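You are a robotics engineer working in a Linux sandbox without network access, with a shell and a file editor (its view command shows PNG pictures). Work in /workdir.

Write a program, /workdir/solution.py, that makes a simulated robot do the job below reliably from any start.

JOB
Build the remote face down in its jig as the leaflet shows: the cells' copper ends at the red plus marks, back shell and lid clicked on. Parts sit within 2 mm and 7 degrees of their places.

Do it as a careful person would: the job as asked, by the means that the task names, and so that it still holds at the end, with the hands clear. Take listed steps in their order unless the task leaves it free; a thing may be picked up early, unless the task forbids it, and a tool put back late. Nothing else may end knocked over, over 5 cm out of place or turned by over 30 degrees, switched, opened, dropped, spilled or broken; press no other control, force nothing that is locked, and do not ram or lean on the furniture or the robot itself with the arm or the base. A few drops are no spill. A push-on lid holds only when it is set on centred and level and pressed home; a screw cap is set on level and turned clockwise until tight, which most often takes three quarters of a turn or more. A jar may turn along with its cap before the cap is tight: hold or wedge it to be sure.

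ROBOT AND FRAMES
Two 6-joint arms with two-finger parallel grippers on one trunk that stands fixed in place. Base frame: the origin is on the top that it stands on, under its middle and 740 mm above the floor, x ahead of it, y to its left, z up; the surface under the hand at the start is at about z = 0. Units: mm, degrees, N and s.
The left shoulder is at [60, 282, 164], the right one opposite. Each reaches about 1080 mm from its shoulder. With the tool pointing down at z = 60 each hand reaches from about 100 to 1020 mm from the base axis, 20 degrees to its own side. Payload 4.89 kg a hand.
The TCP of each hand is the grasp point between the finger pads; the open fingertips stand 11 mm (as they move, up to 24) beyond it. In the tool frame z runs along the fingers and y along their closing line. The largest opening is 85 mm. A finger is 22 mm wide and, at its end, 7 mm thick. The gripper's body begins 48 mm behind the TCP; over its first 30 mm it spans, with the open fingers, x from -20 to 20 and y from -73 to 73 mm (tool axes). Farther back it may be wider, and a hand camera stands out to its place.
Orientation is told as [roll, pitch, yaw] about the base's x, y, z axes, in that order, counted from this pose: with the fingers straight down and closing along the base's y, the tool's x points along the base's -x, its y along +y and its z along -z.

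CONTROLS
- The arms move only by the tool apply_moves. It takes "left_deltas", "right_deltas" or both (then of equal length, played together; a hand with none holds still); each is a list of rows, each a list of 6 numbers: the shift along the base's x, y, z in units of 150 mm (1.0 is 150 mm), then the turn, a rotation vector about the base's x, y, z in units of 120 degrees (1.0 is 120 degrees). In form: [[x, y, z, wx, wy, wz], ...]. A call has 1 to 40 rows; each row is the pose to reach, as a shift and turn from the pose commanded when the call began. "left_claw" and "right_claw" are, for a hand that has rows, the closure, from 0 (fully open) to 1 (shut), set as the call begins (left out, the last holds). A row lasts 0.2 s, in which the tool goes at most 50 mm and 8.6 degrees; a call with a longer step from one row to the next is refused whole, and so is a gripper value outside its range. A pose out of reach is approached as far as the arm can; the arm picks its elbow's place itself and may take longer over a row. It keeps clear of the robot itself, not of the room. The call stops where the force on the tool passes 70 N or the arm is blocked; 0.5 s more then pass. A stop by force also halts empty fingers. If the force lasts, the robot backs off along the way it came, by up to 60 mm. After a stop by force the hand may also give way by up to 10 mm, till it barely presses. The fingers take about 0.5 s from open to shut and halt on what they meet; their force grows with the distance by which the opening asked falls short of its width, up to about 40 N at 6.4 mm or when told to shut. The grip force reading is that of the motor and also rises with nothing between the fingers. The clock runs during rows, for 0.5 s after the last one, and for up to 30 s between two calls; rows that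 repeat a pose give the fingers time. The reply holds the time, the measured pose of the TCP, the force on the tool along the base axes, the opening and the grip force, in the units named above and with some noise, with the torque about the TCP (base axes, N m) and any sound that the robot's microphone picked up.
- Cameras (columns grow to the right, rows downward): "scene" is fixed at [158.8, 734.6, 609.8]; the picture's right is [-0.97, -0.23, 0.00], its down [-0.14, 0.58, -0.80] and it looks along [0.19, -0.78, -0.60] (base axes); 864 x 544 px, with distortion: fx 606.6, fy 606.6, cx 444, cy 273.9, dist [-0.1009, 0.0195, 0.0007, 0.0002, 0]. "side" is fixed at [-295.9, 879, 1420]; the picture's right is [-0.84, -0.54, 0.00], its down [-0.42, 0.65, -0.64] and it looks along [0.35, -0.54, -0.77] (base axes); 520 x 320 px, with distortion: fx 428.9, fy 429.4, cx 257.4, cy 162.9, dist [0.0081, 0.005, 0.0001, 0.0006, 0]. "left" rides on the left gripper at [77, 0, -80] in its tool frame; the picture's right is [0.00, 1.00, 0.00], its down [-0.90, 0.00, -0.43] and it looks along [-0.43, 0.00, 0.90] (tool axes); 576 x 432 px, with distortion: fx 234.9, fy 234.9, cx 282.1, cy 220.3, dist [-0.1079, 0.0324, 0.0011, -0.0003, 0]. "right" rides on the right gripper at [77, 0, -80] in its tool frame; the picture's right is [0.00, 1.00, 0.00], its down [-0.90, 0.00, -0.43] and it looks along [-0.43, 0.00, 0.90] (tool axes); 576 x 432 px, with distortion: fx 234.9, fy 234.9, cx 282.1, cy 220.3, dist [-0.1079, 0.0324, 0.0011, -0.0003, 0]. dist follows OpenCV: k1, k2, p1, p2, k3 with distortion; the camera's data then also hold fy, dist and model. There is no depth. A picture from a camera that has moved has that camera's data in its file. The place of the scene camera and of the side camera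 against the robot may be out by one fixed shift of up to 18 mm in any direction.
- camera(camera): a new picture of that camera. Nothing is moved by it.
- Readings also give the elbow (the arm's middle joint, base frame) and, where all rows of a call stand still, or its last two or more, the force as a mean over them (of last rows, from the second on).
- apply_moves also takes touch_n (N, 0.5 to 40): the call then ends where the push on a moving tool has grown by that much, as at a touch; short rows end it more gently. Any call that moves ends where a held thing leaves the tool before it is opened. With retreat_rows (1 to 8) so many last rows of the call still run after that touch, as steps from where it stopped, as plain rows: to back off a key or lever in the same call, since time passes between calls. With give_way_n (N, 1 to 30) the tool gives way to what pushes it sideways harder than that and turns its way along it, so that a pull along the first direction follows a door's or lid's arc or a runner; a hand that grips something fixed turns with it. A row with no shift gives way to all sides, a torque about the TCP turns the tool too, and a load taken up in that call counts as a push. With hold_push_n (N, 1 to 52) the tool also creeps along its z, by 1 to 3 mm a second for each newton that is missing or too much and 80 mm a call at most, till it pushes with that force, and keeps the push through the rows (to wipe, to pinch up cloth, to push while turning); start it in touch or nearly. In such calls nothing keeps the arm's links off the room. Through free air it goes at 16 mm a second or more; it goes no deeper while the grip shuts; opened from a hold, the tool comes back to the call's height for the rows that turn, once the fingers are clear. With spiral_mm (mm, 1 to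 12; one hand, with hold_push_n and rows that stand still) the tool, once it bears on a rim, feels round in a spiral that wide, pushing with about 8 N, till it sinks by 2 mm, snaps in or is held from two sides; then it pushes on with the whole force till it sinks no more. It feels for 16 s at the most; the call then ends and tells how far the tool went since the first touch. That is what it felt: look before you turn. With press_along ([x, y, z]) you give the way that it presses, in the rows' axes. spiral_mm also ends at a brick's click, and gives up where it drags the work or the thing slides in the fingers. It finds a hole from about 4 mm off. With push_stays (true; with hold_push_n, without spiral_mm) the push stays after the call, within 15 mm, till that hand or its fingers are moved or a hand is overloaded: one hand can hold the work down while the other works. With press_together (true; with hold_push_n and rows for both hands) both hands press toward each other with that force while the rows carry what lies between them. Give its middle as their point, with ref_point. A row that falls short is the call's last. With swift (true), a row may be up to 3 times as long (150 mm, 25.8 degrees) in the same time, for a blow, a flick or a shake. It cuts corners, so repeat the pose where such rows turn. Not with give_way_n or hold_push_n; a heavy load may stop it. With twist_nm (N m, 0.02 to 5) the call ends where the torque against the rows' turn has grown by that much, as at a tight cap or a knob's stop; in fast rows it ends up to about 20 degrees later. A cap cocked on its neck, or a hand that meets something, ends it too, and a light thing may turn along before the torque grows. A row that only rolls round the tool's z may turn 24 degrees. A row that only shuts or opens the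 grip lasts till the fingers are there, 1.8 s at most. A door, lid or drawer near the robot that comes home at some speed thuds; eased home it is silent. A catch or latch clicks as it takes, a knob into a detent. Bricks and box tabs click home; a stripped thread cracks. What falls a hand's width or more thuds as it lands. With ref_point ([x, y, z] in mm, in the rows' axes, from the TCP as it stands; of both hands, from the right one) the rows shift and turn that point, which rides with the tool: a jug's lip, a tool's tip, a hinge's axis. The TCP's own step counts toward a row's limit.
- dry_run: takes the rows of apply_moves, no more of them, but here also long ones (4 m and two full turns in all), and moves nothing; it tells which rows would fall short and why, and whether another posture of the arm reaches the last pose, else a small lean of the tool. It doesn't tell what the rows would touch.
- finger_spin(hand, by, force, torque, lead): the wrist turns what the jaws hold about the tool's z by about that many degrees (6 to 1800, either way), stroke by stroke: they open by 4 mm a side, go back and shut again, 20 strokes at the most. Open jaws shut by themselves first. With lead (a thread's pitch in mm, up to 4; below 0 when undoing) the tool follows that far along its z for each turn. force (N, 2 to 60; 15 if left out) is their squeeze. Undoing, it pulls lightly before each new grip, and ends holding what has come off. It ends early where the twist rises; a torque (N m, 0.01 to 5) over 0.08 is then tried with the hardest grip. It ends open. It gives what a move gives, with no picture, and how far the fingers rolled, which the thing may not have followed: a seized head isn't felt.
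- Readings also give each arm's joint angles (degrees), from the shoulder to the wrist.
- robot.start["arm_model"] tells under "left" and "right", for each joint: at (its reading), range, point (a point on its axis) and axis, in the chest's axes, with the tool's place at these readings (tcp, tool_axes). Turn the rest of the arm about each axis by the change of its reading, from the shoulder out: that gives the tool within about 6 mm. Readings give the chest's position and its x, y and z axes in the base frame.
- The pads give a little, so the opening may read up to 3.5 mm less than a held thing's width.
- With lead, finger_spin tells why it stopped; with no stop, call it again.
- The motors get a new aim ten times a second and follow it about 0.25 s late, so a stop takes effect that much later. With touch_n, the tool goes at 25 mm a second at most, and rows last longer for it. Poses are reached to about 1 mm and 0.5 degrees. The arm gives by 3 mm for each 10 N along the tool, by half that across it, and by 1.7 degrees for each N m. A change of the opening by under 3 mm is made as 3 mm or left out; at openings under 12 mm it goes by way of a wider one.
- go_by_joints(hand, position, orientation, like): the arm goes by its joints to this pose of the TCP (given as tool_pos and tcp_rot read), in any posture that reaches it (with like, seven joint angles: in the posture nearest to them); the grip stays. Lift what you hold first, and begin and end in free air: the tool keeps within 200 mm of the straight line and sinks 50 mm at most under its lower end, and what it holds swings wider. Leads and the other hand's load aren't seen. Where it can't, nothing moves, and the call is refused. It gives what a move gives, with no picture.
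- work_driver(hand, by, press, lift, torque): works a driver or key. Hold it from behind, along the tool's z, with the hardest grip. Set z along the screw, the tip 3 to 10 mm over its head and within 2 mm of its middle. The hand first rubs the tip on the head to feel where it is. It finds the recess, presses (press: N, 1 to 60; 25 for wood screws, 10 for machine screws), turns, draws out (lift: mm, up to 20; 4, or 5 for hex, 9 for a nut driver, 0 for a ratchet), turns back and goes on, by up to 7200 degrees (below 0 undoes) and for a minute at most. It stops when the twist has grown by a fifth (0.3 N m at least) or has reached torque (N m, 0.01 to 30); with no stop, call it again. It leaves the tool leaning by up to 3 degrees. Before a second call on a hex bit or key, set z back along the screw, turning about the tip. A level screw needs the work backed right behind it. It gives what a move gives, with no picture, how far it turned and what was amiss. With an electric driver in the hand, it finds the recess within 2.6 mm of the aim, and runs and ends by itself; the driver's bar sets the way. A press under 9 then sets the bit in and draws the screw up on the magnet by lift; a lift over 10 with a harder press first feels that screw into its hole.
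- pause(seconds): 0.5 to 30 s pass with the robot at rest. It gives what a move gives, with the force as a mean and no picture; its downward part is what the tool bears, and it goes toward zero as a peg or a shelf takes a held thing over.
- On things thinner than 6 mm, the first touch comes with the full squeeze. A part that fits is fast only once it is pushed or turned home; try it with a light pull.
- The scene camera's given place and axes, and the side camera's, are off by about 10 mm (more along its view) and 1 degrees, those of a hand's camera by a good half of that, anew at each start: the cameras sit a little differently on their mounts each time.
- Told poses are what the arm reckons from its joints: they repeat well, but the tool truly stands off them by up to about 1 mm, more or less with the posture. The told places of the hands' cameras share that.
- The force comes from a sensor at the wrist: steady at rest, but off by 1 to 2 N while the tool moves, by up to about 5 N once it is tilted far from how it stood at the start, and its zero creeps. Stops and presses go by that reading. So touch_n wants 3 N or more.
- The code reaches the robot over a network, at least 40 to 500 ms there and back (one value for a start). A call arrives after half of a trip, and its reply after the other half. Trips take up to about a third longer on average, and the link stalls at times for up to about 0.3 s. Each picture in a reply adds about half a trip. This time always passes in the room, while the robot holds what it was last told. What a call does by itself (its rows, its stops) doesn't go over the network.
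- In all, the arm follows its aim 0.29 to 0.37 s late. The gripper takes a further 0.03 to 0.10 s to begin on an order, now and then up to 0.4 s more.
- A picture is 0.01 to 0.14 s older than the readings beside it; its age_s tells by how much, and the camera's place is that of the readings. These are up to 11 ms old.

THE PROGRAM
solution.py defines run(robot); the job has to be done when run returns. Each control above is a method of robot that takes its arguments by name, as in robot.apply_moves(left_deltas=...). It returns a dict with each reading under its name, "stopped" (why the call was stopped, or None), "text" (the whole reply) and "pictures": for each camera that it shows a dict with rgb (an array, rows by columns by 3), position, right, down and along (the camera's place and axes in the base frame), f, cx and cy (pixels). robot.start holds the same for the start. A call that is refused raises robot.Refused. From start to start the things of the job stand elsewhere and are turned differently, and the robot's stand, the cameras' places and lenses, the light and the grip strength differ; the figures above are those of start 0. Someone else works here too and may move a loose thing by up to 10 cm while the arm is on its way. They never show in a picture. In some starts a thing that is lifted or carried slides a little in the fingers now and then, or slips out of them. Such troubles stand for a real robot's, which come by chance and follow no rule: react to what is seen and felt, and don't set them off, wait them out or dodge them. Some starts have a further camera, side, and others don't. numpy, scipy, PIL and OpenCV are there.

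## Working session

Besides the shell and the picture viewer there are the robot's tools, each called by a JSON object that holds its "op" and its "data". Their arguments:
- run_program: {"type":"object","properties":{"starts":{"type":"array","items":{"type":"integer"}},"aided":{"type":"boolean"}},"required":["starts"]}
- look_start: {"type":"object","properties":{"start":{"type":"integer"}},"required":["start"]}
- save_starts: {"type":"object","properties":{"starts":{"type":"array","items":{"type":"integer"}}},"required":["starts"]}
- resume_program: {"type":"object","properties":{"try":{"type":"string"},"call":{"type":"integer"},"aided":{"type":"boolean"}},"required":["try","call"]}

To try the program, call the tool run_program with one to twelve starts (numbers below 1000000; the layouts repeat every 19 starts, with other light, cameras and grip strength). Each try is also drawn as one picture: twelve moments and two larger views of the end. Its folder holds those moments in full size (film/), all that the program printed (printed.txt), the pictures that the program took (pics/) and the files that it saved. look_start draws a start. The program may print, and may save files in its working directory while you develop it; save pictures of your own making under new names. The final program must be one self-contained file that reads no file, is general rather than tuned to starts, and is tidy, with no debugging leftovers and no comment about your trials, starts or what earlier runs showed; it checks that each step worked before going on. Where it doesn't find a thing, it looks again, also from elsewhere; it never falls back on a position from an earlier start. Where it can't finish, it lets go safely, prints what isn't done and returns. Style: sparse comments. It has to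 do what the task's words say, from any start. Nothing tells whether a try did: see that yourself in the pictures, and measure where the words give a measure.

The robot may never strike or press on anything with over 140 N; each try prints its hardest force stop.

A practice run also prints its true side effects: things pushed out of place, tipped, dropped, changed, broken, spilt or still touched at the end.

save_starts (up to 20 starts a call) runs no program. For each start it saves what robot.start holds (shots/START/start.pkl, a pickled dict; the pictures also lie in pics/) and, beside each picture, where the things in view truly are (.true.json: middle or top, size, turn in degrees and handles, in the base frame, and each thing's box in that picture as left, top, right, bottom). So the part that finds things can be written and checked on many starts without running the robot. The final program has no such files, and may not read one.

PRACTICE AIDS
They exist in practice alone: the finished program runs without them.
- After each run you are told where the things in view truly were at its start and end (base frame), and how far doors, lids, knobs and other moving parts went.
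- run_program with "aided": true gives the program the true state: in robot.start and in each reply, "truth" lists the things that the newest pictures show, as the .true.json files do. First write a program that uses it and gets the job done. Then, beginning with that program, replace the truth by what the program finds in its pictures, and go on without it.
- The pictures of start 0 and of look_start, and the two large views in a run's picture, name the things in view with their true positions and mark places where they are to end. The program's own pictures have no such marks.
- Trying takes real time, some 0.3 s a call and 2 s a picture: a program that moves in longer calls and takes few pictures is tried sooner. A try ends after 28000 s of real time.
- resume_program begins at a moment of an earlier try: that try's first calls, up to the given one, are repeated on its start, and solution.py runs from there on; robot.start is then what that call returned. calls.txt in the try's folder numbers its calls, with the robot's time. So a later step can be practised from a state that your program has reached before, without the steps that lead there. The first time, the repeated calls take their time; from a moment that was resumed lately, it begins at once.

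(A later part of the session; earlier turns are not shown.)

```bash
cd /workdir && cat src/p4*.py; cat dev/x4.py dev/aid.py
```

```text
# ---------------------------------------------------------------- arms

SHOULDER_Z, UPPER_ARM, FOREARM, WRIST_LENGTH, WRIST_OFFSET = 164.0, 425.0, 392.0, 242.0, 134.0
ROW_SHIFT, ROW_TURN = 40.0, 8.0
TRAVEL_Z = 47.0
DETOURS = [(0, 0, 0), (70, 0, 0), (-70, 0, 0), (150, 0, 0), (-150, 0, 0), (0, 100, 0), (0, -100, 0),
           (0, 0, 150), (70, 0, 200), (-100, 0, 200)]


def tool_at(x, y, z, yaw=0.0, lean=0.0):
    """A tool pose; a positive lean swings the fingers toward the camera's side."""
    return pose(x, y, z, yaw, lean) @ DOWN


def split_turn(T):
    """A tool's turn about the vertical, and the tilt (rotation vector) that remains."""
    upright = T @ DOWN
    yaw = yaw_of(upright)
    return yaw, untwist(pose(yaw=-yaw) @ upright)[3:]


def chain(a, b, radius, n):
    return np.c_[np.linspace(a, b, n), np.full(n, radius)]


def backed(T, distance):
    """A tool pose drawn back along its own axis."""
    return T @ pose(z=-distance)


MAST = np.vstack([chain((0, 0, 20), (0, 0, 100), 60, 3), chain((0, 0, 130), (0, 0, 700), -2, 30),
                  chain((-60, 0, 130), (-60, 0, 1000), 20, 30)])


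class Link:
    """Passes calls to the robot and keeps its newest readings."""

    def __init__(self, robot):
        self.robot = robot
        self.readings = dict(robot.start)
        self.clicks = 0

    def base(self, name):
        return np.array(self.readings['arm_model'][name]['point'][0][:2])

    def call(self, control, **arguments):
        try:
            reply = getattr(self.robot, control)(**arguments)
        except self.robot.Refused as refusal:
            raise Stuck(f'{control} was refused: {refusal}')
        self.readings.update(reply)
        self.clicks += 'snap' in str(reply.get('heard'))
        return reply


class Room:
    """What the arms must keep clear of. Until it has been seen, they stay close to their bases."""

    def __init__(self, bases):
        self.bases = bases
        self.left, self.right, self.front = 500.0, -520.0, 600.0
        self.leaflet, self.leaflet_boxes = pose(525, yaw=-90), LEAFLET.boxes * [3, 3, 1, 1, 1, 1]

    def widen(self, view):
        x, y, _ = table_points(view).T
        if len(x) > 500:
            self.left, self.right = max(self.left, np.sort(y)[-5]), min(self.right, np.sort(y)[5])
            self.front = max(self.front, np.sort(x)[-5])

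    def holds(self, points):
        x, y = points[:, 0], points[:, 1]
        off_bases = np.minimum(*(norm(points[:, :2] - base) for base in self.bases)) > 85
        return off_bases & (x > 20) & (x < self.front - 10) & (y > self.right + 10) & (y < self.left - 10)

    def clearance(self, balls):
        p, radius = balls[:, :3], balls[:, 3]
        leaflet = distance_to(apply(inv(self.leaflet), p), self.leaflet_boxes)
        return (np.minimum.reduce([p[:, 1] - self.right, self.front - p[:, 0], leaflet]) - radius).min()


class Hand:
    def __init__(self, link, room, name):
        self.link, self.room, self.name = link, room, name
        self.side = 1 if name == 'left' else -1
        self.base = link.base(name)
        self.mount = NOMINAL_MOUNT.copy()
        self.other = None
        self.grip = None
        self.load = None
        self.rest = pose(*self.base, 0, -62 * self.side) @ tool_at(235, -WRIST_OFFSET * self.side, 700)

    def read(self, what):
        return np.array(self.link.readings[f'{self.name}_{what}'], float)

    @property
    def tool(self):
        roll, pitch, yaw = self.read('tcp_rot')
        return pose(*self.read('tool_pos'), yaw, pitch, roll) @ DOWN

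    @property
    def opening(self):
        return float(self.read('gripper_width'))

    @property
    def holding(self):
        return abs(self.opening - self.grip.width) < 1.6

    def heading(self, T):
        d = T[:2, 3] - WRIST_LENGTH * T[:2, 2] - self.base
        return np.degrees(np.arctan2(d[1], d[0]) + self.side * np.arcsin(min(1.0, WRIST_OFFSET / norm(d))))

    def wrist_turn(self, T):
        return wrap(split_turn(T)[0] - self.heading(T))

    def arm_balls(self, T):
        """Balls (x, y, z, radius) that cover the arm with its tool at T, or None out of reach."""
        h = np.radians(self.heading(T))
        ahead, inward = np.array([np.cos(h), np.sin(h), 0]), self.side * np.array([np.sin(h), -np.cos(h), 0])
        shoulder = np.r_[self.base, SHOULDER_Z]
        wrist = T[:3, 3] - WRIST_LENGTH * T[:3, 2]
        link = self.side * np.cross(inward, T[:3, 2])
        knuckle = wrist - 100 * link / norm(link)
        out, up = (knuckle - shoulder) @ ahead, knuckle[2] - SHOULDER_Z
        span = np.hypot(out, up)
        roll = np.degrees(np.arctan2(link @ T[:3, 1], -link @ T[:3, 0]))
        if span > UPPER_ARM + FOREARM - 6 or norm(wrist[:2] - self.base) < 242 or abs(roll) > 170 or norm(link) < 0.25:
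            return None
        lift = np.arctan2(out, up) - np.arccos((UPPER_ARM ** 2 + span ** 2 - FOREARM ** 2) / (2 * UPPER_ARM * span))
        elbow = shoulder + UPPER_ARM * (np.sin(lift) * ahead + [0, 0, np.cos(lift)])
        end = knuckle - WRIST_OFFSET * inward
        return np.vstack([chain(shoulder - [0, 0, 140], shoulder + [0, 0, 20], 62, 4),
                          chain(shoulder, shoulder + 155 * inward, 60, 4),
                          chain(shoulder + 138 * inward, elbow + 138 * inward, 50, 8),
                          chain(elbow + 25 * inward, elbow + 147 * inward, 58, 3), chain(elbow, end, 42, 8),
                          chain(end - 15 * inward, knuckle, 42, 4), chain(knuckle, wrist, 42, 3),
                          chain(wrist - 20 * T[:3, 2], T[:3, 3] - 80 * T[:3, 2], 42, 5)])

    def hand_balls(self, T, opening):
        y, tip = opening / 2, tip_reach(opening)
        balls = [(77, 0, -92, 32), (45, 0, -105, 30)]
        for s in (1, -1):
            balls += [(0, s * (y + 4), tip - 8, 13), (0, s * (y + 8), tip - 28, 16), (0, s * (y + 14), tip - 48, 22),
                      (0, s * (y / 2 + 28), -50, 24)]
        if self.load:
            model, held = self.load
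            balls += [(*p, 3) for p in apply(held, model.corners)]
        balls = np.array(balls, float)
        return np.c_[apply(T, balls[:, :3]), balls[:, 3]]

    def clearance(self, T, opening=None, other_at=None):
        """Room to spare with the tool at T; below zero where the pose can't be taken."""
        arm = self.arm_balls(T)
        if arm is None:
            return -np.inf
        balls = np.vstack([arm, self.hand_balls(T, self.opening if opening is None else opening)])
        other = self.other.arm_balls(self.other.tool if other_at is None else other_at)
        body = MAST if other is None else np.vstack([MAST, other])
        between = norm(balls[:, None, :3] - body[:, :3]) - balls[:, None, 3] - body[:, 3]
        return min(self.room.clearance(balls), between.min(), (arm[8:-5, 2] - arm[8:-5, 3]).min() - 25)

    def between(self, A, B, step=ROW_SHIFT, turn=ROW_TURN, detour=(0, 0, 0)):
        """Poses from A to B; the wrist turns the way that keeps it off its stop."""
        (yaw_a, tilt_a), (yaw_b, tilt_b) = split_turn(A), split_turn(B)
        way, swing = B[:3, 3] - A[:3, 3], wrap(yaw_b - yaw_a)
        if norm(way[:2]) > 30 or abs(swing) > 10:
            swing = self.heading(B) + self.wrist_turn(B) - self.heading(A) - self.wrist_turn(A)
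        t = np.linspace(0, 1, 101)[:, None]
        curve = A[:3, 3] + t * way + np.sin(np.pi * t) * detour
        speed = 100 * norm(np.diff(curve, axis=0)).max()
        n = int(np.ceil(max(speed / step, np.hypot(swing, norm(tilt_b - tilt_a)) / turn, 1)))
        return [pose(*(A[:3, 3] + t * way + np.sin(np.pi * t) * np.array(detour)), yaw_a + t * swing)
                @ twist(np.r_[0, 0, 0, tilt_a + t * (tilt_b - tilt_a)]) @ DOWN for t in np.arange(1, n + 1) / n]

    def raised(self, T):
        """T, lifted till the fingers and their load pass over everything that lies on the table."""
        lowest = apply(T, [[x, y, tip_reach(0)] for x in (-11, 11) for y in (-20, 20)])[:, 2].min()
        if self.load:
            lowest = min(lowest, apply(T @ self.load[1], self.load[0].corners)[:, 2].min())
        return shifted(T, z=max(0.0, TRAVEL_Z - lowest))

    def route(self, goal, start=None, other_at=None, opening=None):
        """Poses that lead up, across and down to the goal, or None where every way is blocked."""
        start = self.tool if start is None else start
        A, B = self.raised(start), self.raised(goal)
        step = ROW_SHIFT * (0.6 if self.load else 1)
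        ends = min(self.clearance(T, opening, other_at) for T in (A, B))
        best, most = None, min(0.0, self.clearance(A, opening, other_at) - 1)
        for detour in DETOURS:
            across = self.between(A, B, step, detour=detour)
            room = min(self.clearance(T, opening, other_at) for T in across)
            if room > most:
                best, most = across, room
            if room >= min(25, ends - 3):
                break
        if best is None:
            return None
        up = self.between(start, A, 15) if A[2, 3] > start[2, 3] + 0.5 else []
        down = self.between(B, goal, 15) if B[2, 3] > goal[2, 3] + 0.01 else []
        return up + best + down

    @staticmethod
    def rows(start, poses):
        rows, turn = [], np.zeros(3)
        for T in poses:
            short = untwist(T @ inv(start))[3:]
            turn = min((short, short * (1 - 360 / max(norm(short), 1e-6))), key=lambda way: norm(way - turn))
            rows.append([*((T[:3, 3] - start[:3, 3]) / 150), *(turn / 120)])
        return rows

    def reaches(self, *routes):
        """Asks the robot whether the arm gets along these routes."""
        poses = [T for route in routes for T in route[::-max(1, len(route) // 8)][::-1]]
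        rows = self.rows(self.tool, poses)
        return 'every row is in reach' in self.link.call('dry_run', **{self.name + '_deltas': rows})['text']

    def play(self, poses, opening=None, **options):
        """Runs through the poses; returns why it was stopped, or None."""
        if opening is not None:
            options[self.name + '_claw'] = float(np.clip(1 - opening / FULL_OPENING, 0, 1))
        start = self.tool
        while poses:
            n = next((i for i, T in enumerate(poses[:40]) if turn_between(start, T) > 170), 40)
            stopped = self.link.call('apply_moves', **{self.name + '_deltas': self.rows(start, poses[:n])}, **options)['stopped']
            if stopped:
                return stopped
            start, poses = poses[:n][-1], poses[n:]
        return None

    def follow(self, poses, opening=None):
        stopped = self.play(poses + poses[-1:], opening)
        if stopped:
            raise Stuck(stopped)
        if norm(self.tool[:3, 3] - poses[-1][:3, 3]) > 6:
            raise Stuck(f'the {self.name} arm fell short')

    def move(self, goal, step=15.0, opening=None):
        self.follow(self.between(self.tool, goal, step), opening)

    def travel(self, goal, opening=None):
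        start = self.tool
        near = norm(goal[:2, 3] - start[:2, 3]) < 8 and turn_between(goal, start) < 15
        poses = self.between(start, goal, 15) if near else self.route(goal, opening=opening)
        if poses is None:
            raise Stuck(f'the {self.name} arm has no free way')
        self.follow(poses, opening)

    def feel(self, goal, force, step=3.0, opening=None):
        """Moves till the push has grown by the force; tells whether it has."""
        stopped = self.play(self.between(self.tool, goal, step) + [goal], opening, touch_n=force)
        if stopped and 'as much as was asked' not in stopped:
            raise Stuck(stopped)
        return bool(stopped)

    def joggle(self, radii, force, lead=()):
        """Bears down lightly and moves in small circles, so that a caught part drops into its guides."""
        middle = lead[-1] if lead else self.tool
        circles = [shifted(middle, *radius * way) for radius in radii for way in compass(10)]
        stopped = self.play([*lead, *circles, *[middle] * 4], hold_push_n=force)
        if stopped:
            raise Stuck(stopped)

    def open_to(self, opening):
        self.play([self.tool] * 2, opening)

    def look(self):
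        return View(self.link.call('camera', camera=self.name)['pictures'][self.name], self)

    def looking_at(self, target, distance, yaw=0.0, lean=CAMERA_LEAN):
        """The tool pose that has the target on the camera's axis."""
        T = tool_at(0, 0, 0, yaw, lean)
        return shifted(T, *(target - apply(T @ self.mount, [0, 0, distance])))

def experiment(job):
    rng = np.random.default_rng(int(job.left.tool[0, 3] * 10)); out = []
    for hand in (job.left, job.right):
        hand.move(shifted(hand.tool, z=max(0.0, 340 - hand.tool[2, 3])), 40)
        hand.move(tool_at(380, 250 * hand.side, 340), 40)
    for hand in (job.right, job.left):
        job.use(hand); hand.travel(tool_at(380, 0, 150))
        for k in range(700):
            own = k % 2 == 0; s = hand.side * (1 if own else -1)
            r, az = rng.uniform(110, 240), np.radians(rng.uniform(-75, 40))
            x, y = 60 + r * np.cos(az), s * (420 + r * np.sin(az))
            T = tool_at(x, y, rng.uniform(35, 60), rng.uniform(-180, 180), rng.choice([0, 15, -15, 26, -26, -35, -35, -45]))
            arm = hand.arm_balls(T)
            d = T[:2, 3] - WRIST_LENGTH * T[:2, 2] - hand.base
            if own and norm(d) < 190: continue
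            via = shifted(T, 120, 0, 30)
            poses = hand.between(hand.tool, via, 120, 40) + hand.between(via, T, 40, 40)
            try: t = job.link.robot.dry_run(**{hand.name + '_deltas': hand.rows(hand.tool, poses)})['text']
            except Exception as e: t = 'REF ' + str(e)
            out.append((hand.name, own, T, len(poses), t))
    pickle.dump(dict(out=out, joints=job.link.readings), open('dry.pkl', 'wb'))


# ======== DEV ========
import pickle, traceback, time, warnings
warnings.simplefilter('ignore')
np.set_printoptions(precision=2, suppress=True, linewidth=170)
LOG = open('log.txt', 'a', buffering=1)
def fmt(w):
    if isinstance(w, np.ndarray) and w.shape == (4, 4):
        e = Rotation.from_matrix(w[:3, :3]).as_euler('xyz', degrees=True)
        return f'<{w[0,3]:.1f} {w[1,3]:.1f} {w[2,3]:.1f} r{e[0]:.1f} p{e[1]:.1f} y{e[2]:.1f}>'
    if isinstance(w, (float, np.floating)): return f'{w:.2f}'
    return str(w)
T0 = time.time(); JOB = [None]
def note(*w):
    print(f'[{NOW[0]}]', *map(fmt, w), *([f'(wall {time.time() - T0:.0f}s, robot {JOB[0].link.readings["time"]:.0f}s)'] if w[0] == '==' else []), file=LOG)
    if w[0] == '==': JOB[0].dump()
NOW = [0]; TIMES = open('times.txt', 'a', buffering=1)
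_call = Link.call
def call(self, control, **a):
    t = time.time(); t0 = self.readings['time']
    try: r = _call(self, control, **a)
    finally: NOW[0] += 1
    print(NOW[0], control, 'touch_n' in a, round(self.readings['time'] - t0, 1), round(time.time() - t, 1), file=TIMES)
    if r.get('stopped') and 'as much as was asked' not in r['stopped']: note('STOP', r['stopped'][:150])
    for k in r:
        if k not in self.robot.start and k not in ('stopped', 'text', 'pictures', 'truth') and control == 'apply_moves' and not any(w in k for w in ('allow a turn', 'mean force', 'stopped in')): note('KEY', k, r[k])
    for l in r.get('text', '').splitlines():
        if l.split(':')[0] not in r and not l.startswith('stopped') and control == 'apply_moves' or 'click' in l or 'thud' in l: note('TEXT', l[:300])
    if control == 'dry_run' and 'every row' not in r['text']: note('DRY', r['text'][:200])
    return r
Link.call = call
TRUE = {'display': 'display', 'key mat': 'key mat', 'power button': 'orange power button', 'red window': 'red window', 'circuit board': 'circuit board',
        'back shell': 'back shell', 'contact plate': 'contact plate', 'cell': 'small black cell', 'battery lid': 'battery lid'}
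class Logged(Job):
    def __init__(s, robot):
        super().__init__(robot); s.shots = []; s.states = []; JOB[0] = s
    def state(s):
        return dict(call=NOW[0], placed=len(s.placed), hand=s.hand and s.hand.name, mounts={h.name: h.mount.tolist() for h in (s.left, s.right)}, jig={h.name: T.tolist() for h, T in s.jig.items()},
                    room=[float(s.room.left), float(s.room.right), float(s.room.front), s.room.leaflet.tolist()], places={STEPS.index(k): T.tolist() for k, T in s.places.items()})
    def dump(s):
        s.states.append(s.state())
        pickle.dump(s.states, open('states.pkl', 'wb'))
    def look(s, tag):
        v = s.hand.look(); tr = s.link.readings.get('truth', [])
        s.shots.append(dict(picture=v.picture, name=s.hand.name, tool=v.tool, opening=v.opening, tag=tag, truth=tr, call=NOW[0], step=len(s.placed),
                            load=s.hand.load and s.hand.load[1], places={STEPS.index(k): T for k, T in s.places.items()}))
        if tag not in ('low', 'calib', 'marks', 'over', 'lifted') and len(s.placed) < 10 and tr:
            m = STEPS[len(s.placed)].model; c = [t for t in tr if t['name'] == TRUE[m.name]]
            t = min(c, key=lambda t: norm(np.array(t['centre']) - v.tool[:3, 3])) if c else None
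            note('  true', tag, *((t['centre'], t['yaw'], t['tilt']) if t else ()))
        return v
def run(robot):
    job = Logged(robot)
    try:
        if 'RESUME' in globals():
            R = RESUME; NOW[0] = R['call']
            for h in (job.left, job.right): h.mount = np.array(R['mounts'][h.name]); job.jig[h] = np.array(R['jig'][h.name])
            job.hand = getattr(job, R['hand']); job.placed = STEPS[:R['placed']]
            job.room.left, job.room.right, job.room.front = R['room'][:3]; job.room.leaflet = np.array(R['room'][3]); job.room.leaflet_boxes = LEAFLET.boxes
            job.places = {STEPS[k]: np.array(T) for k, T in R['places'].items()}
            globals().get('experiment', lambda j: j.build())(job)
        else: globals().get('experiment', lambda j: j.run())(job)
        note('==', 'end')
    except Exception: traceback.print_exc(file=LOG); print('CRASH')
    pickle.dump(dict(shots=job.shots, mounts={h.name: h.mount for h in (job.left, job.right)}, jig={h.name: T for h, T in job.jig.items()}, state=job.state()), open('shots.pkl', 'wb'))
```

```bash
cd /workdir && sed -n 1,300p src/p5*.py
```

```text
# ---------------------------------------------------------------- the job

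def note(*words):
    pass


class Grip:
    """A tool pose in a part's frame, the part's width there, and how far under it the jaws are told to shut."""

    def __init__(self, tips, width, squeeze, cost=0.0, on_table=False):
        self.tool = backed(tips, tip_reach(width))
        self.width, self.squeeze, self.cost, self.on_table = width, squeeze, cost, on_table


def top_grips(x, z, yaw, width, squeeze=7.0, sidestep=0.0):
    """Upright grips and, for places that the arm can't reach upright, leaning ones."""
    grips = []
    for flip, lean in itertools.product((0, 180), (0, 15, -15, 26, -26)):
        slope = np.tan(np.radians(lean))
        along = sidestep * np.sign(lean)
        rise = abs(slope) * (PAD_HALF - sidestep)
        tips = pose(x, 0, z, yaw + flip) @ tool_at(along, 0, rise, 0, lean)
        grips.append(Grip(tips, width, squeeze, 40 * abs(lean)))
    return grips


def end_grips(model):
    """Grips on the ends of a thin part that lies flat; they leave its upper half free."""
    return [Grip(pose(-up * model.high[0], 0, 4.5 - PAD_HALF, pitch=90 * up) @ tool_at(0, 0, 0, 90 + 90 * up),
                 2 * model.high[1], 4.0, on_table=True) for up in (1, -1)]


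class Step:
    """A part's seat in the jig, its grips, the height at which it meets its guides, and whether it clicks."""

    def __init__(self, model, seat, grips, entry, press_x=0.0, clicks=False):
        self.model, self.seat, self.grips = model, seat, grips
        self.entry, self.press_x, self.clicks = entry, press_x, clicks
        self.inside = 2.6 if clicks else entry - 2


CELL_GRIPS = top_grips(0, -1.7, 0, 10.5, sidestep=8)
STEPS = [
    Step(DISPLAY, pose(45, 0, 11), top_grips(0, 0.0, 0, 34, 4), 3.0),
    Step(BUTTON, pose(9, 0, 11), top_grips(-4, -0.6, 0, 28, 4), 4.0, -4),
    Step(MAT, pose(-31.2, 0, 11), top_grips(0, -1.0, 0, 38, 4), 3.0),
    Step(WINDOW, pose(74, 0, 11), top_grips(0, 6.0, 90, 4.6) + end_grips(WINDOW), 5.0),
    Step(BOARD, pose(-1, 0, 16.1), top_grips(3, 3.2, 0, 12), 3.9, 3),
    Step(BACK, pose(0, 0, 16), top_grips(5, 5.0, 0, 50.4), 6.5, 5, clicks=True),
    Step(PLATE, pose(-68.05, 0, 21), top_grips(0, 6.2, 90, 3) + end_grips(PLATE), 5.7),
    Step(CELL, pose(-44, 9.5, 26.25), CELL_GRIPS, 9.5),
    Step(CELL, pose(-44, -9.5, 26.25, 180), CELL_GRIPS, 9.5),
    Step(LID, pose(-46.4, 0, 24.3), top_grips(0, 3.0, 0, 50.2), 4.0, clicks=True),
]
NUDGES = [(0, 0), (0.8, 0), (-0.8, 0), (0, 0.8), (0, -0.8)]
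PLUS_MARK = [(8 + x, y, -5.2) for x, y in 1.5 * compass(4)]
ATTEMPTS = 8
RECOGNISED = 1.1
SEATED = 1.3

# Where the camera is held over the bench, on the hand's own side: x, y, height and yaw.
OVERVIEWS = [(320, 260, 350, 0), (320, 120, 330, 0), (320, 200, 300, -60)]
SWEEP = [(330, y, 230, -90) for y in (0, 150, 300, 440)] + [(330, 400, 350, -90)]
CLOSE_SWEEP = [(x, y, 190, yaw) for x, yaw in ((230, -45), (370, -125), (530, -90)) for y in range(-40, 600, 125)]


class Job:
    def __init__(self, robot):
        self.link = Link(robot)
        self.room = Room([self.link.base(name) for name in ('left', 'right')])
        self.left, self.right = (Hand(self.link, self.room, name) for name in ('left', 'right'))
        self.left.other, self.right.other = self.right, self.left
        self.hand = None
        self.jig = {}
        self.places = {}
        self.misses = []
        self.setbacks = []
        self.placed = []

    def use(self, hand):
        if hand is not self.hand:
            hand.other.travel(hand.other.rest, FULL_OPENING)
            self.hand = hand

    def look(self, tag):
        return self.hand.look()

    def work(self):
        """The jig and the parts in it, each with its pose in the jig."""
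        return [(JIG, pose())] + [(step.model, step.seat) for step in self.placed]

    def screens(self):
        return [(model, self.jig[self.hand] @ at) for model, at in self.work()]

    # ---- getting to know the bench

    def survey(self):
        for hand in (self.left, self.right):
            hand.move(shifted(hand.tool, z=max(0.0, 340 - hand.tool[2, 3])), 40)
            hand.move(tool_at(380, 250 * hand.side, 340), 40)
        views = []
        for hand in (self.right, self.left):
            self.use(hand)
            self.calibrate()
            views += self.sweep(SWEEP)
        self.room.leaflet, self.room.leaflet_boxes = find_leaflet(views), LEAFLET.boxes
        note('room', self.room.leaflet, self.room.left, self.room.right, self.room.front)
        for step in sorted(STEPS, key=lambda step: (step.model in (WINDOW, PLATE), -np.prod(step.model.high - step.model.low))):
            self.spot(step, views)

    def sweep(self, lookouts):
        hand, views = self.hand, []
        for x, y, height, yaw in lookouts:
            goal = hand.looking_at(np.array([x, y * hand.side, 0]), height, yaw * hand.side)
            route = hand.route(goal, opening=FULL_OPENING)
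            if route and hand.reaches(route):
                hand.follow(route, FULL_OPENING)
                views.append(self.look('low'))
                if height > 300:
                    self.room.widen(views[-1])
        return views

    def calibrate(self):
        """Finds the jig, and from three views of it how the camera sits on the hand."""
        hand = self.hand
        for lookout in OVERVIEWS:
            score, jig = max(map(find_jig, self.sweep([lookout])), key=first, default=(0, None))
            note('overview', score, jig)
            if score < RECOGNISED:
                continue
            views = []
            for yaw, lean, distance in ((0, CAMERA_LEAN, 175), (70 * hand.side, 0, 165), (-70 * hand.side, 0, 165)):
                hand.travel(hand.looking_at(jig[:3, 3] * [1, 1, 0], distance, yaw, lean))
                views.append(self.look('calib'))
            scores, poses = zip(*map(find_jig, views))
            note('close', np.array(scores), *poses)
            if min(scores) > RECOGNISED and max(turn_between(T, poses[0]) for T in poses) < 10:
                self.jig[hand], quality = fit_mount(hand, views, poses)
                note('calib', hand.name, self.jig[hand], quality, untwist(inv(NOMINAL_MOUNT) @ hand.mount))
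                if quality > 0.4:
                    return
                hand.mount = NOMINAL_MOUNT
        raise Stuck('the jig was not found')

    # ---- finding a part

    def doubts(self, step):
        return ([(model, T, 2.0 if model is step.model else 0.2) for model, T in self.screens()]
                + [(other.model, T, 2.0 if other.model is step.model else 0.8) for other, T in self.places.items() if other is not step]
                + [(step.model, T, 0.25) for T in self.misses])

    def spot(self, step, views):
        """Looks for the part in these views and notes its place."""
        score, T, view = recognise(step.model, views, self.doubts(step))
        note('spot', step.model.name, score, T)
        if score > RECOGNISED - 0.1:
            others = [other for other in views if other is not view and other.shows(step.model, T)]
            self.places[step] = settle_on(step.model, T, [view] + others[:2])[1]
            note('at', self.places[step], len(others))
        return step in self.places

    def find(self, step, near=None):
        """Looks round the place where the part was, and then all over the bench."""
        if near is not None:
            x, y = near[:2, 3]
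            if y * self.hand.side < -150:
                self.use(self.hand.other)
            x, y = np.clip(x, 300, 400), min(y * self.hand.side, 480)
            if self.spot(step, self.sweep([(x, y - 100, 230, -90), (x, y, 230, -90)])):
                return
        for lookouts in (SWEEP, CLOSE_SWEEP):
            for hand in (self.hand, self.hand.other):
                self.use(hand)
                if self.spot(step, self.sweep(lookouts)):
                    return
        raise Stuck('it is nowhere to be seen')

    def locate(self, step, views):
        """Updates the part's place from close views; returns those views that show it there."""
        model, before = step.model, self.places.pop(step)
        score, T, _ = recognise(model, views[-1:], self.doubts(step), [before])
        note('seen', score, T)
        if score < RECOGNISED - 0.3:
            self.misses.append(before)
            self.find(step, before)
            return []
        score, T = settle_on(model, T, views[-1:], self.screens())
        if len(views) > 1:
            joint, U = max((settle_on(model, guess, views[:-3:-1], self.screens()) for guess in (T, before)), key=first)
            note('joint', joint, score)
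            T, views = (U, views) if joint > max(score - 0.25, RECOGNISED) else (T, views[-1:])
        if model.lies_flat(T):
            ways = (T, model.half_turned(T, 'roll'))
            T = min(ways, key=lambda U: turn_between(U, before) - 360 * cramped(model, U, views[0]))
        self.places[step] = T
        note('part', T, len(views))
        return views

    # ---- taking a part

    def meeting_pose(self, hand):
        return tool_at(360, 20 * hand.side, 150, -90 * hand.side, -45)

    def choose(self, step, T):
        """Picks a hand and a grip; returns the grip and the part's pose, renamed if it is alike both ways round."""
        options = []
        for hand, grip, same in itertools.product((self.left, self.right), step.grips, step.model.symmetries):
            U = T @ same
            take, seat = U @ grip.tool, self.jig[hand] @ step.seat
            if take[2, 2] > -0.6:
                continue
            put = self.meeting_pose(hand) if grip.on_table else seat @ grip.tool
            room = min(hand.clearance(shifted(V, z=z), grip.width + 14, hand.other.rest) for V in (take, put) for z in (0, 40))
            cost = (grip.cost + 200 * (hand is not self.hand) + 20 * max(0, 15 - room) + 2 * turn_between(U, seat)
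                    + abs(hand.wrist_turn(take)) + abs(hand.wrist_turn(put)) + 150 * self.setbacks.count((hand, grip)))
            if room > 0:
                options.append((cost, len(options), hand, grip, U, take, put))
        for _, _, hand, grip, U, take, put in sorted(options)[:8]:
            self.use(hand)
            routes = [hand.route(take, opening=grip.width + 14), hand.route(put, take, opening=grip.width)]
            if all(routes) and hand.reaches(*routes):
                hand.grip = grip
                return grip, U
        self.misses.append(self.places.pop(step))
        raise Stuck('no hand reaches it')

    def examine(self, step):
        """Looks at the part from two sides and ends with the open fingers over it."""
        model, views = step.model, []
        if step not in self.places:
            self.find(step)
        for _ in range(7):
            grip, T = self.choose(step, self.places[step])
            hand, take = self.hand, T @ grip.tool
            views = [view for view in views if view.hand is hand]
            if views:
                height = max(9, 34 - apply(T, model.corners)[:, 2].max())
                hand.travel(shifted(take, z=self.headroom(model, T, grip) + height), grip.width + 16)
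            else:
                asides = [hand.raised(tool_at(*take[:3, 3], split_turn(take)[0] + turn)) for turn in (70, -70, 40, -40)]
                free = (U for U in asides if hand.clearance(U, FULL_OPENING) > 3 and hand.route(U, opening=FULL_OPENING)
                        and hand.route(take, U, opening=grip.width + 16))
                aside = next(free, None)
                hand.travel(*((hand.raised(take), grip.width + 14) if aside is None else (aside, FULL_OPENING)))
            views = self.locate(step, views + [self.look('hover' if views else 'aside')])
            if len(views) > 1:
                U = min((self.places[step] @ same for same in model.symmetries), key=lambda U: turn_between(U, T))
                if norm(U[:3, 3] - T[:3, 3]) < 5 and turn_between(U, T) < 12:
                    return grip, U, views[0]
        raise Stuck('it does not stay in one place')

    @staticmethod
    def headroom(model, T, grip):
        """How far the fingertips are under the part's top when they hold it."""
        tips = apply(T @ grip.tool, [[x, y * grip.width / 2, tip_reach(grip.width)] for x in (-11, 11) for y in (-1, 1)])
        return apply(T, model.corners)[:, 2].max() - tips[:, 2].min()

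    def pick(self, model, T, grip):
        hand = self.hand
        if tilt_of(T) < 3 or model is CELL and abs(T[2, 0]) < 0.1:
            T = levelled(T)
        if grip.on_table:
            T = at_rest(model, T, pose(z=T[2, 3] + model.middle[2] * T[2, 2], pitch=-90 * np.sign(T[2, 0])), T[:3, 3] + [0, 0, 1e4])
        take = shifted(T @ grip.tool, z=-2 * grip.on_table)
        hand.travel(backed(take, self.headroom(model, T, grip) + 6), grip.width + 12)
        if hand.feel(take, 5, opening=grip.width + 6):
            note('touched on the way down', hand.tool[2, 3] - take[2, 3])
        self.close_on(model, T, grip)

    def pull_clear(self, step, T):
        """Draws a lying part away from what stands at its foot."""
        hand, model = self.hand, step.model
        turned = model.half_turned(T, 'roll')
        grip, U = self.choose(step, turned)
        self.pick(model, U, grip)
        hand.move(shifted(hand.tool, *30 * T[:2, 2], 2), 5)
        hand.feel(shifted(hand.tool, z=-2.5), 4)
        self.release()
        self.places[step] = shifted(T, *30 * T[:2, 2])

    def close_on(self, model, T, grip):
        hand = self.hand
        hand.grip = grip
        hand.open_to(max(0.0, grip.width - grip.squeeze))
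        note('grip', untwist(inv(T @ grip.tool) @ hand.tool), hand.opening, hand.read('finger_force'), hand.read('ft_force'))
        if not hand.holding:
            raise Stuck('the fingers did not get it')
        hand.load = model, inv(hand.tool) @ T

    def release(self):
        hand = self.hand
        hand.open_to(hand.grip.width + 3.5)
        hand.load = None
        hand.move(shifted(hand.tool, z=12), 5)

    def watch_load(self, view):
        model, held = self.hand.load
        if not self.hand.holding:
```

```bash
cd /workdir && sed -n 301,530p src/p5*.py
```

```text
            raise Stuck('it slipped out of the fingers')
        now, quality = track(model, held, view)
        self.hand.load = model, now
        note('held', untwist(now @ inv(held)), quality, self.hand.opening)

    def hand_over(self, step):
        """The other hand takes the part by its top."""
        giver, taker, model = self.hand, self.hand.other, step.model
        giver.travel(self.meeting_pose(giver))
        self.watch_load(self.look('offered'))
        giver_tool = self.jig[taker] @ inv(self.jig[giver]) @ giver.tool
        T = giver_tool @ giver.load[1]
        grip = max((g for g in step.grips if not g.cost and not g.on_table), key=lambda g: -(T @ g.tool)[0, 0])
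        self.hand, views = taker, []
        taker.travel(backed(T @ grip.tool, 110), grip.width + 16)
        for distance, roll in ((40, 45), (16, 0)):
            taker.move(backed(T @ grip.tool, distance) @ pose(yaw=roll * taker.side))
            views.append(self.look('taking'))
        T, quality = fit_edges(model, T, views, [1.5, 1.5, 1.5, 2, 2, 2], [(finger_model(giver.opening), giver_tool)])
        note('offered', untwist(inv(giver_tool @ giver.load[1]) @ T), quality)
        taker.move(backed(T @ grip.tool, 9))
        if taker.feel(T @ grip.tool, 5, opening=grip.width + 6):
            note('touched', untwist(inv(T @ grip.tool) @ taker.tool))
        self.close_on(model, T, grip)
        giver.open_to(giver.opening + 8)
        giver.load = None
        taker.move(backed(taker.tool, 40), 8)
        giver.move(backed(giver.tool, 80))
        giver.travel(giver.rest, FULL_OPENING)
        self.watch_load(self.look('lifted'))

    # ---- putting it in

    def see_jig(self, view):
        hand = self.hand
        model, at = next((item for item in self.work() if item[0] is BACK), (JIG, pose()))
        screens = [screen for screen in self.screens() if screen[0] is not model] + [(hand.load[0], hand.tool @ hand.load[1])]
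        T, quality = fit_edges(model, self.jig[hand] @ at, [view], [0.7, 0.7, 0.3, 0.1, 0.1, 0.3], screens)
        note('jig', untwist(inv(self.jig[hand]) @ T @ inv(at)), quality)
        return T @ inv(at)

    def read_mark(self, step):
        """Turns a cell's seat so that its copper end comes to the plus mark."""
        view = self.look('marks')

        def redness(seat):
            return view.sample(view.likeness('red', 0.7), self.jig[self.hand] @ seat, PLUS_MARK).mean()
        note('marks', redness(step.seat), redness(CELL.half_turned(step.seat, 'yaw')))
        step.seat = max((step.seat, CELL.half_turned(step.seat, 'yaw')), key=redness)

    def obstruction(self, tool, width):
        """How far a tool pose, told in the jig's frame, has to be raised for the fingers to clear the work."""
        soles = [(x, side * (width / 2 + y), tip_reach(width) - rise) for side in (1, -1)
                 for half, thick, rise in ((PAD_HALF, PAD_THICK, 0), (8, 13.5, 4.5))
                 for x in np.linspace(-half, half, 12) for y in np.arange(0.5, thick + 2, 1.0)]
        height = 0.0
        for model, at in self.work():
            p, b = apply(inv(at) @ tool, soles)[:, None], model.boxes
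            over = ((p[..., :2] > b[:, [0, 2]] - 0.4) & (p[..., :2] < b[:, [1, 3]] + 0.4)).all(2)
            height = max(height, (over * (b[:, 5] - p[..., 2])).max())
        return height

    def put(self, step):
        hand = self.hand

        def tool(jig, height, x=0.0, y=0.0):
            return jig @ shifted(step.seat, x, y, height) @ inv(hand.load[1])

        def caught():
            note('down', let_go, untwist(inv(jig @ step.seat) @ hand.tool @ hand.load[1]), hand.read('ft_force'))
            return (inv(jig @ step.seat) @ hand.tool @ hand.load[1])[2, 3] > max(let_go + 1.5, step.inside)
        for x, y in NUDGES:
            hand.travel(tool(self.jig[hand], max(step.entry, self.obstruction(tool(pose(), 0), hand.grip.width)) + 7))
            view = self.look('over')
            self.watch_load(view)
            jig = self.see_jig(view)
            let_go = self.obstruction(tool(pose(), 0), hand.grip.width)
            hand.move(tool(jig, max(step.entry, let_go) + 2.5, x, y))
            hand.feel(tool(jig, let_go - 0.7 * (let_go == 0), x, y), 7, 1.5)
            if caught():
                hand.joggle((1.0, 1.8), 3.5)
            if not caught():
                self.release()
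                self.places[step] = jig @ step.seat
                return
        if step.model is WINDOW:
            hand.load = WINDOW, WINDOW.half_turned(hand.load[1], 'yaw')
        raise Stuck('it does not go in')

    def fingertips(self, step, T, height):
        """The pose of the shut fingers over the part's top."""
        return tool_at(*apply(T, [step.press_x, 0, step.model.high[2]]) + [0, 0, tip_reach(0) + height], split_turn(self.hand.tool)[0])

    def press(self, step, force):
        """Presses on the part; tells how far it then stands proud of its seat."""
        hand, seat = self.hand, self.jig[self.hand] @ step.seat
        hand.move(self.fingertips(step, seat, 7), opening=0)
        touched = hand.feel(self.fingertips(step, seat, -2 - 0.4 * force), force, 2)
        note('press', force, touched, hand.tool[2, 3] - self.fingertips(step, seat, 0)[2, 3], hand.read('ft_force'))
        return hand.tool[2, 3] - self.fingertips(step, seat, 0)[2, 3] if touched else -np.inf

    def shove(self, step, T):
        """Drags the part onto its seat with a light push of the fingertips."""
        hand, seat = self.hand, self.jig[self.hand] @ step.seat
        hand.move(self.fingertips(step, T, 13))
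        hand.move(self.fingertips(step, T, 7), opening=0)
        hand.feel(self.fingertips(step, T, -3), 4, 2)
        goal = levelled(seat) @ inv(levelled(T)) @ hand.tool
        goal[2, 3] = hand.tool[2, 3]
        hand.joggle((1.2,), 3, hand.between(hand.tool, goal, 1.5, 3))
        note('shoved', untwist(inv(goal) @ hand.tool))

    def clicked(self, step):
        return step.clicks and self.link.clicks > 0

    def finish(self, step):
        """Presses the part home, and checks by touch, sound and sight that it sits as it should."""
        hand, seat = self.hand, self.jig[self.hand] @ step.seat
        hand.move(self.fingertips(step, seat, 13))
        height = self.press(step, 8)
        if step.clicks and -2 < height < 3:
            for force in (25, 40):
                if not self.clicked(step):
                    height = self.press(step, force)
            if not self.clicked(step):
                hand.play([hand.tool] * 25, hold_push_n=50)
                note('held push', hand.tool[2, 3] - self.fingertips(step, seat, 0)[2, 3], hand.read('ft_force'))
        hand.move(self.fingertips(step, seat, 13))
        hand.move(hand.raised(hand.tool), opening=FULL_OPENING)
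        T, quality = fit_edges(step.model, seat, [self.look('pressed')], [1, 1, 0.5, 1, 1, 2], self.screens())
        note('pressed', untwist(inv(seat) @ T), quality)
        seated = -2 < height < (0.8 if step.clicks else SEATED) and quality > 0.3
        if not (seated or self.clicked(step)):
            raise Stuck('it does not sit in its place')

    def back_off(self, step):
        """Brings the hands clear after a mishap."""
        hand = self.hand
        if hand.other.load:
            self.hand = hand.other
            hand.load = None
            hand.open_to(hand.opening + 6)
            hand.move(backed(hand.tool, 60), 8)
            hand.travel(hand.rest, FULL_OPENING)
            hand = self.hand
        if hand.load and (self.clicked(step) or not hand.holding):
            T = hand.tool @ hand.load[1]
            self.places[step] = shifted(T, z=step.model.rests[-1][2, 3] - T[2, 3])
            hand.load = None
        if not hand.load:
            hand.open_to(min(FULL_OPENING, hand.opening + 4))
        hand.play(hand.between(hand.tool, hand.raised(hand.tool), 8))

    def attempt(self, step):
        """One go at a step; tells whether the part is in."""
        model = step.model
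        if not self.hand.load:
            grip, T, view = self.examine(step)
            off = inv(self.jig[self.hand] @ step.seat) @ T
            if norm(off[:2, 3]) < 25 and self.obstruction(step.seat @ off @ grip.tool, grip.width) > 2:
                self.shove(step, T)
                self.finish(step)
                return True
            if grip.on_table and cramped(model, T, view):
                self.pull_clear(step, T)
                return False
            self.pick(model, T, grip)
            self.hand.move(self.hand.raised(self.hand.tool), 8)
            self.watch_load(self.look('lifted'))
        if self.hand.grip.on_table:
            self.hand_over(step)
        self.put(step)
        self.finish(step)
        return True

    def assemble(self, step):
        self.misses, self.setbacks, self.link.clicks = [], [], 0
        reason = None
        for _ in range(ATTEMPTS):
            try:
                if reason:
                    self.back_off(step)
                if self.clicked(step) or self.attempt(step):
                    return
            except Stuck as trouble:
                note('TROUBLE', trouble)
                self.look('trouble')
                self.setbacks.append((self.hand, self.hand.grip))
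                reason = trouble
        raise Stuck(f'{step.model.name}: {reason}')

    def build(self):
        for step in STEPS[len(self.placed):]:
            note('==', step.model.name)
            if step.model is CELL:
                self.read_mark(step)
            self.assemble(step)
            self.placed.append(step)
            self.places.pop(step, None)

    def withdraw(self):
        """Sets down what a hand still holds, on bare table, and takes the hands away."""
        for hand in (self.left, self.right):
            if hand.load:
                taken = np.array([T[:2, 3] for T in [*self.places.values(), *self.jig.values()]])
                x, y = max(itertools.product((390, 420), range(-90, 91, 30)), key=lambda spot: norm(taken - spot).min())
                hand.travel(hand.raised(tool_at(x, y, 0, split_turn(hand.tool)[0])))
                hand.feel(shifted(hand.tool, z=-TRAVEL_Z - 5), 5)
                hand.open_to(hand.opening + 6)
                hand.load = None
        for hand in (self.left, self.right):
            hand.travel(hand.rest)

    def run(self):
        try:
            self.survey()
            self.build()
        except Stuck as trouble:
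            note('GAVE UP', trouble)
            print(f'Not done ({trouble}):', ', '.join(step.model.name for step in STEPS[len(self.placed):]))
        try:
            self.withdraw()
        except Stuck as trouble:
            print(f'The hands could not be taken away: {trouble}')


def run(robot):
    Job(robot).run()
```

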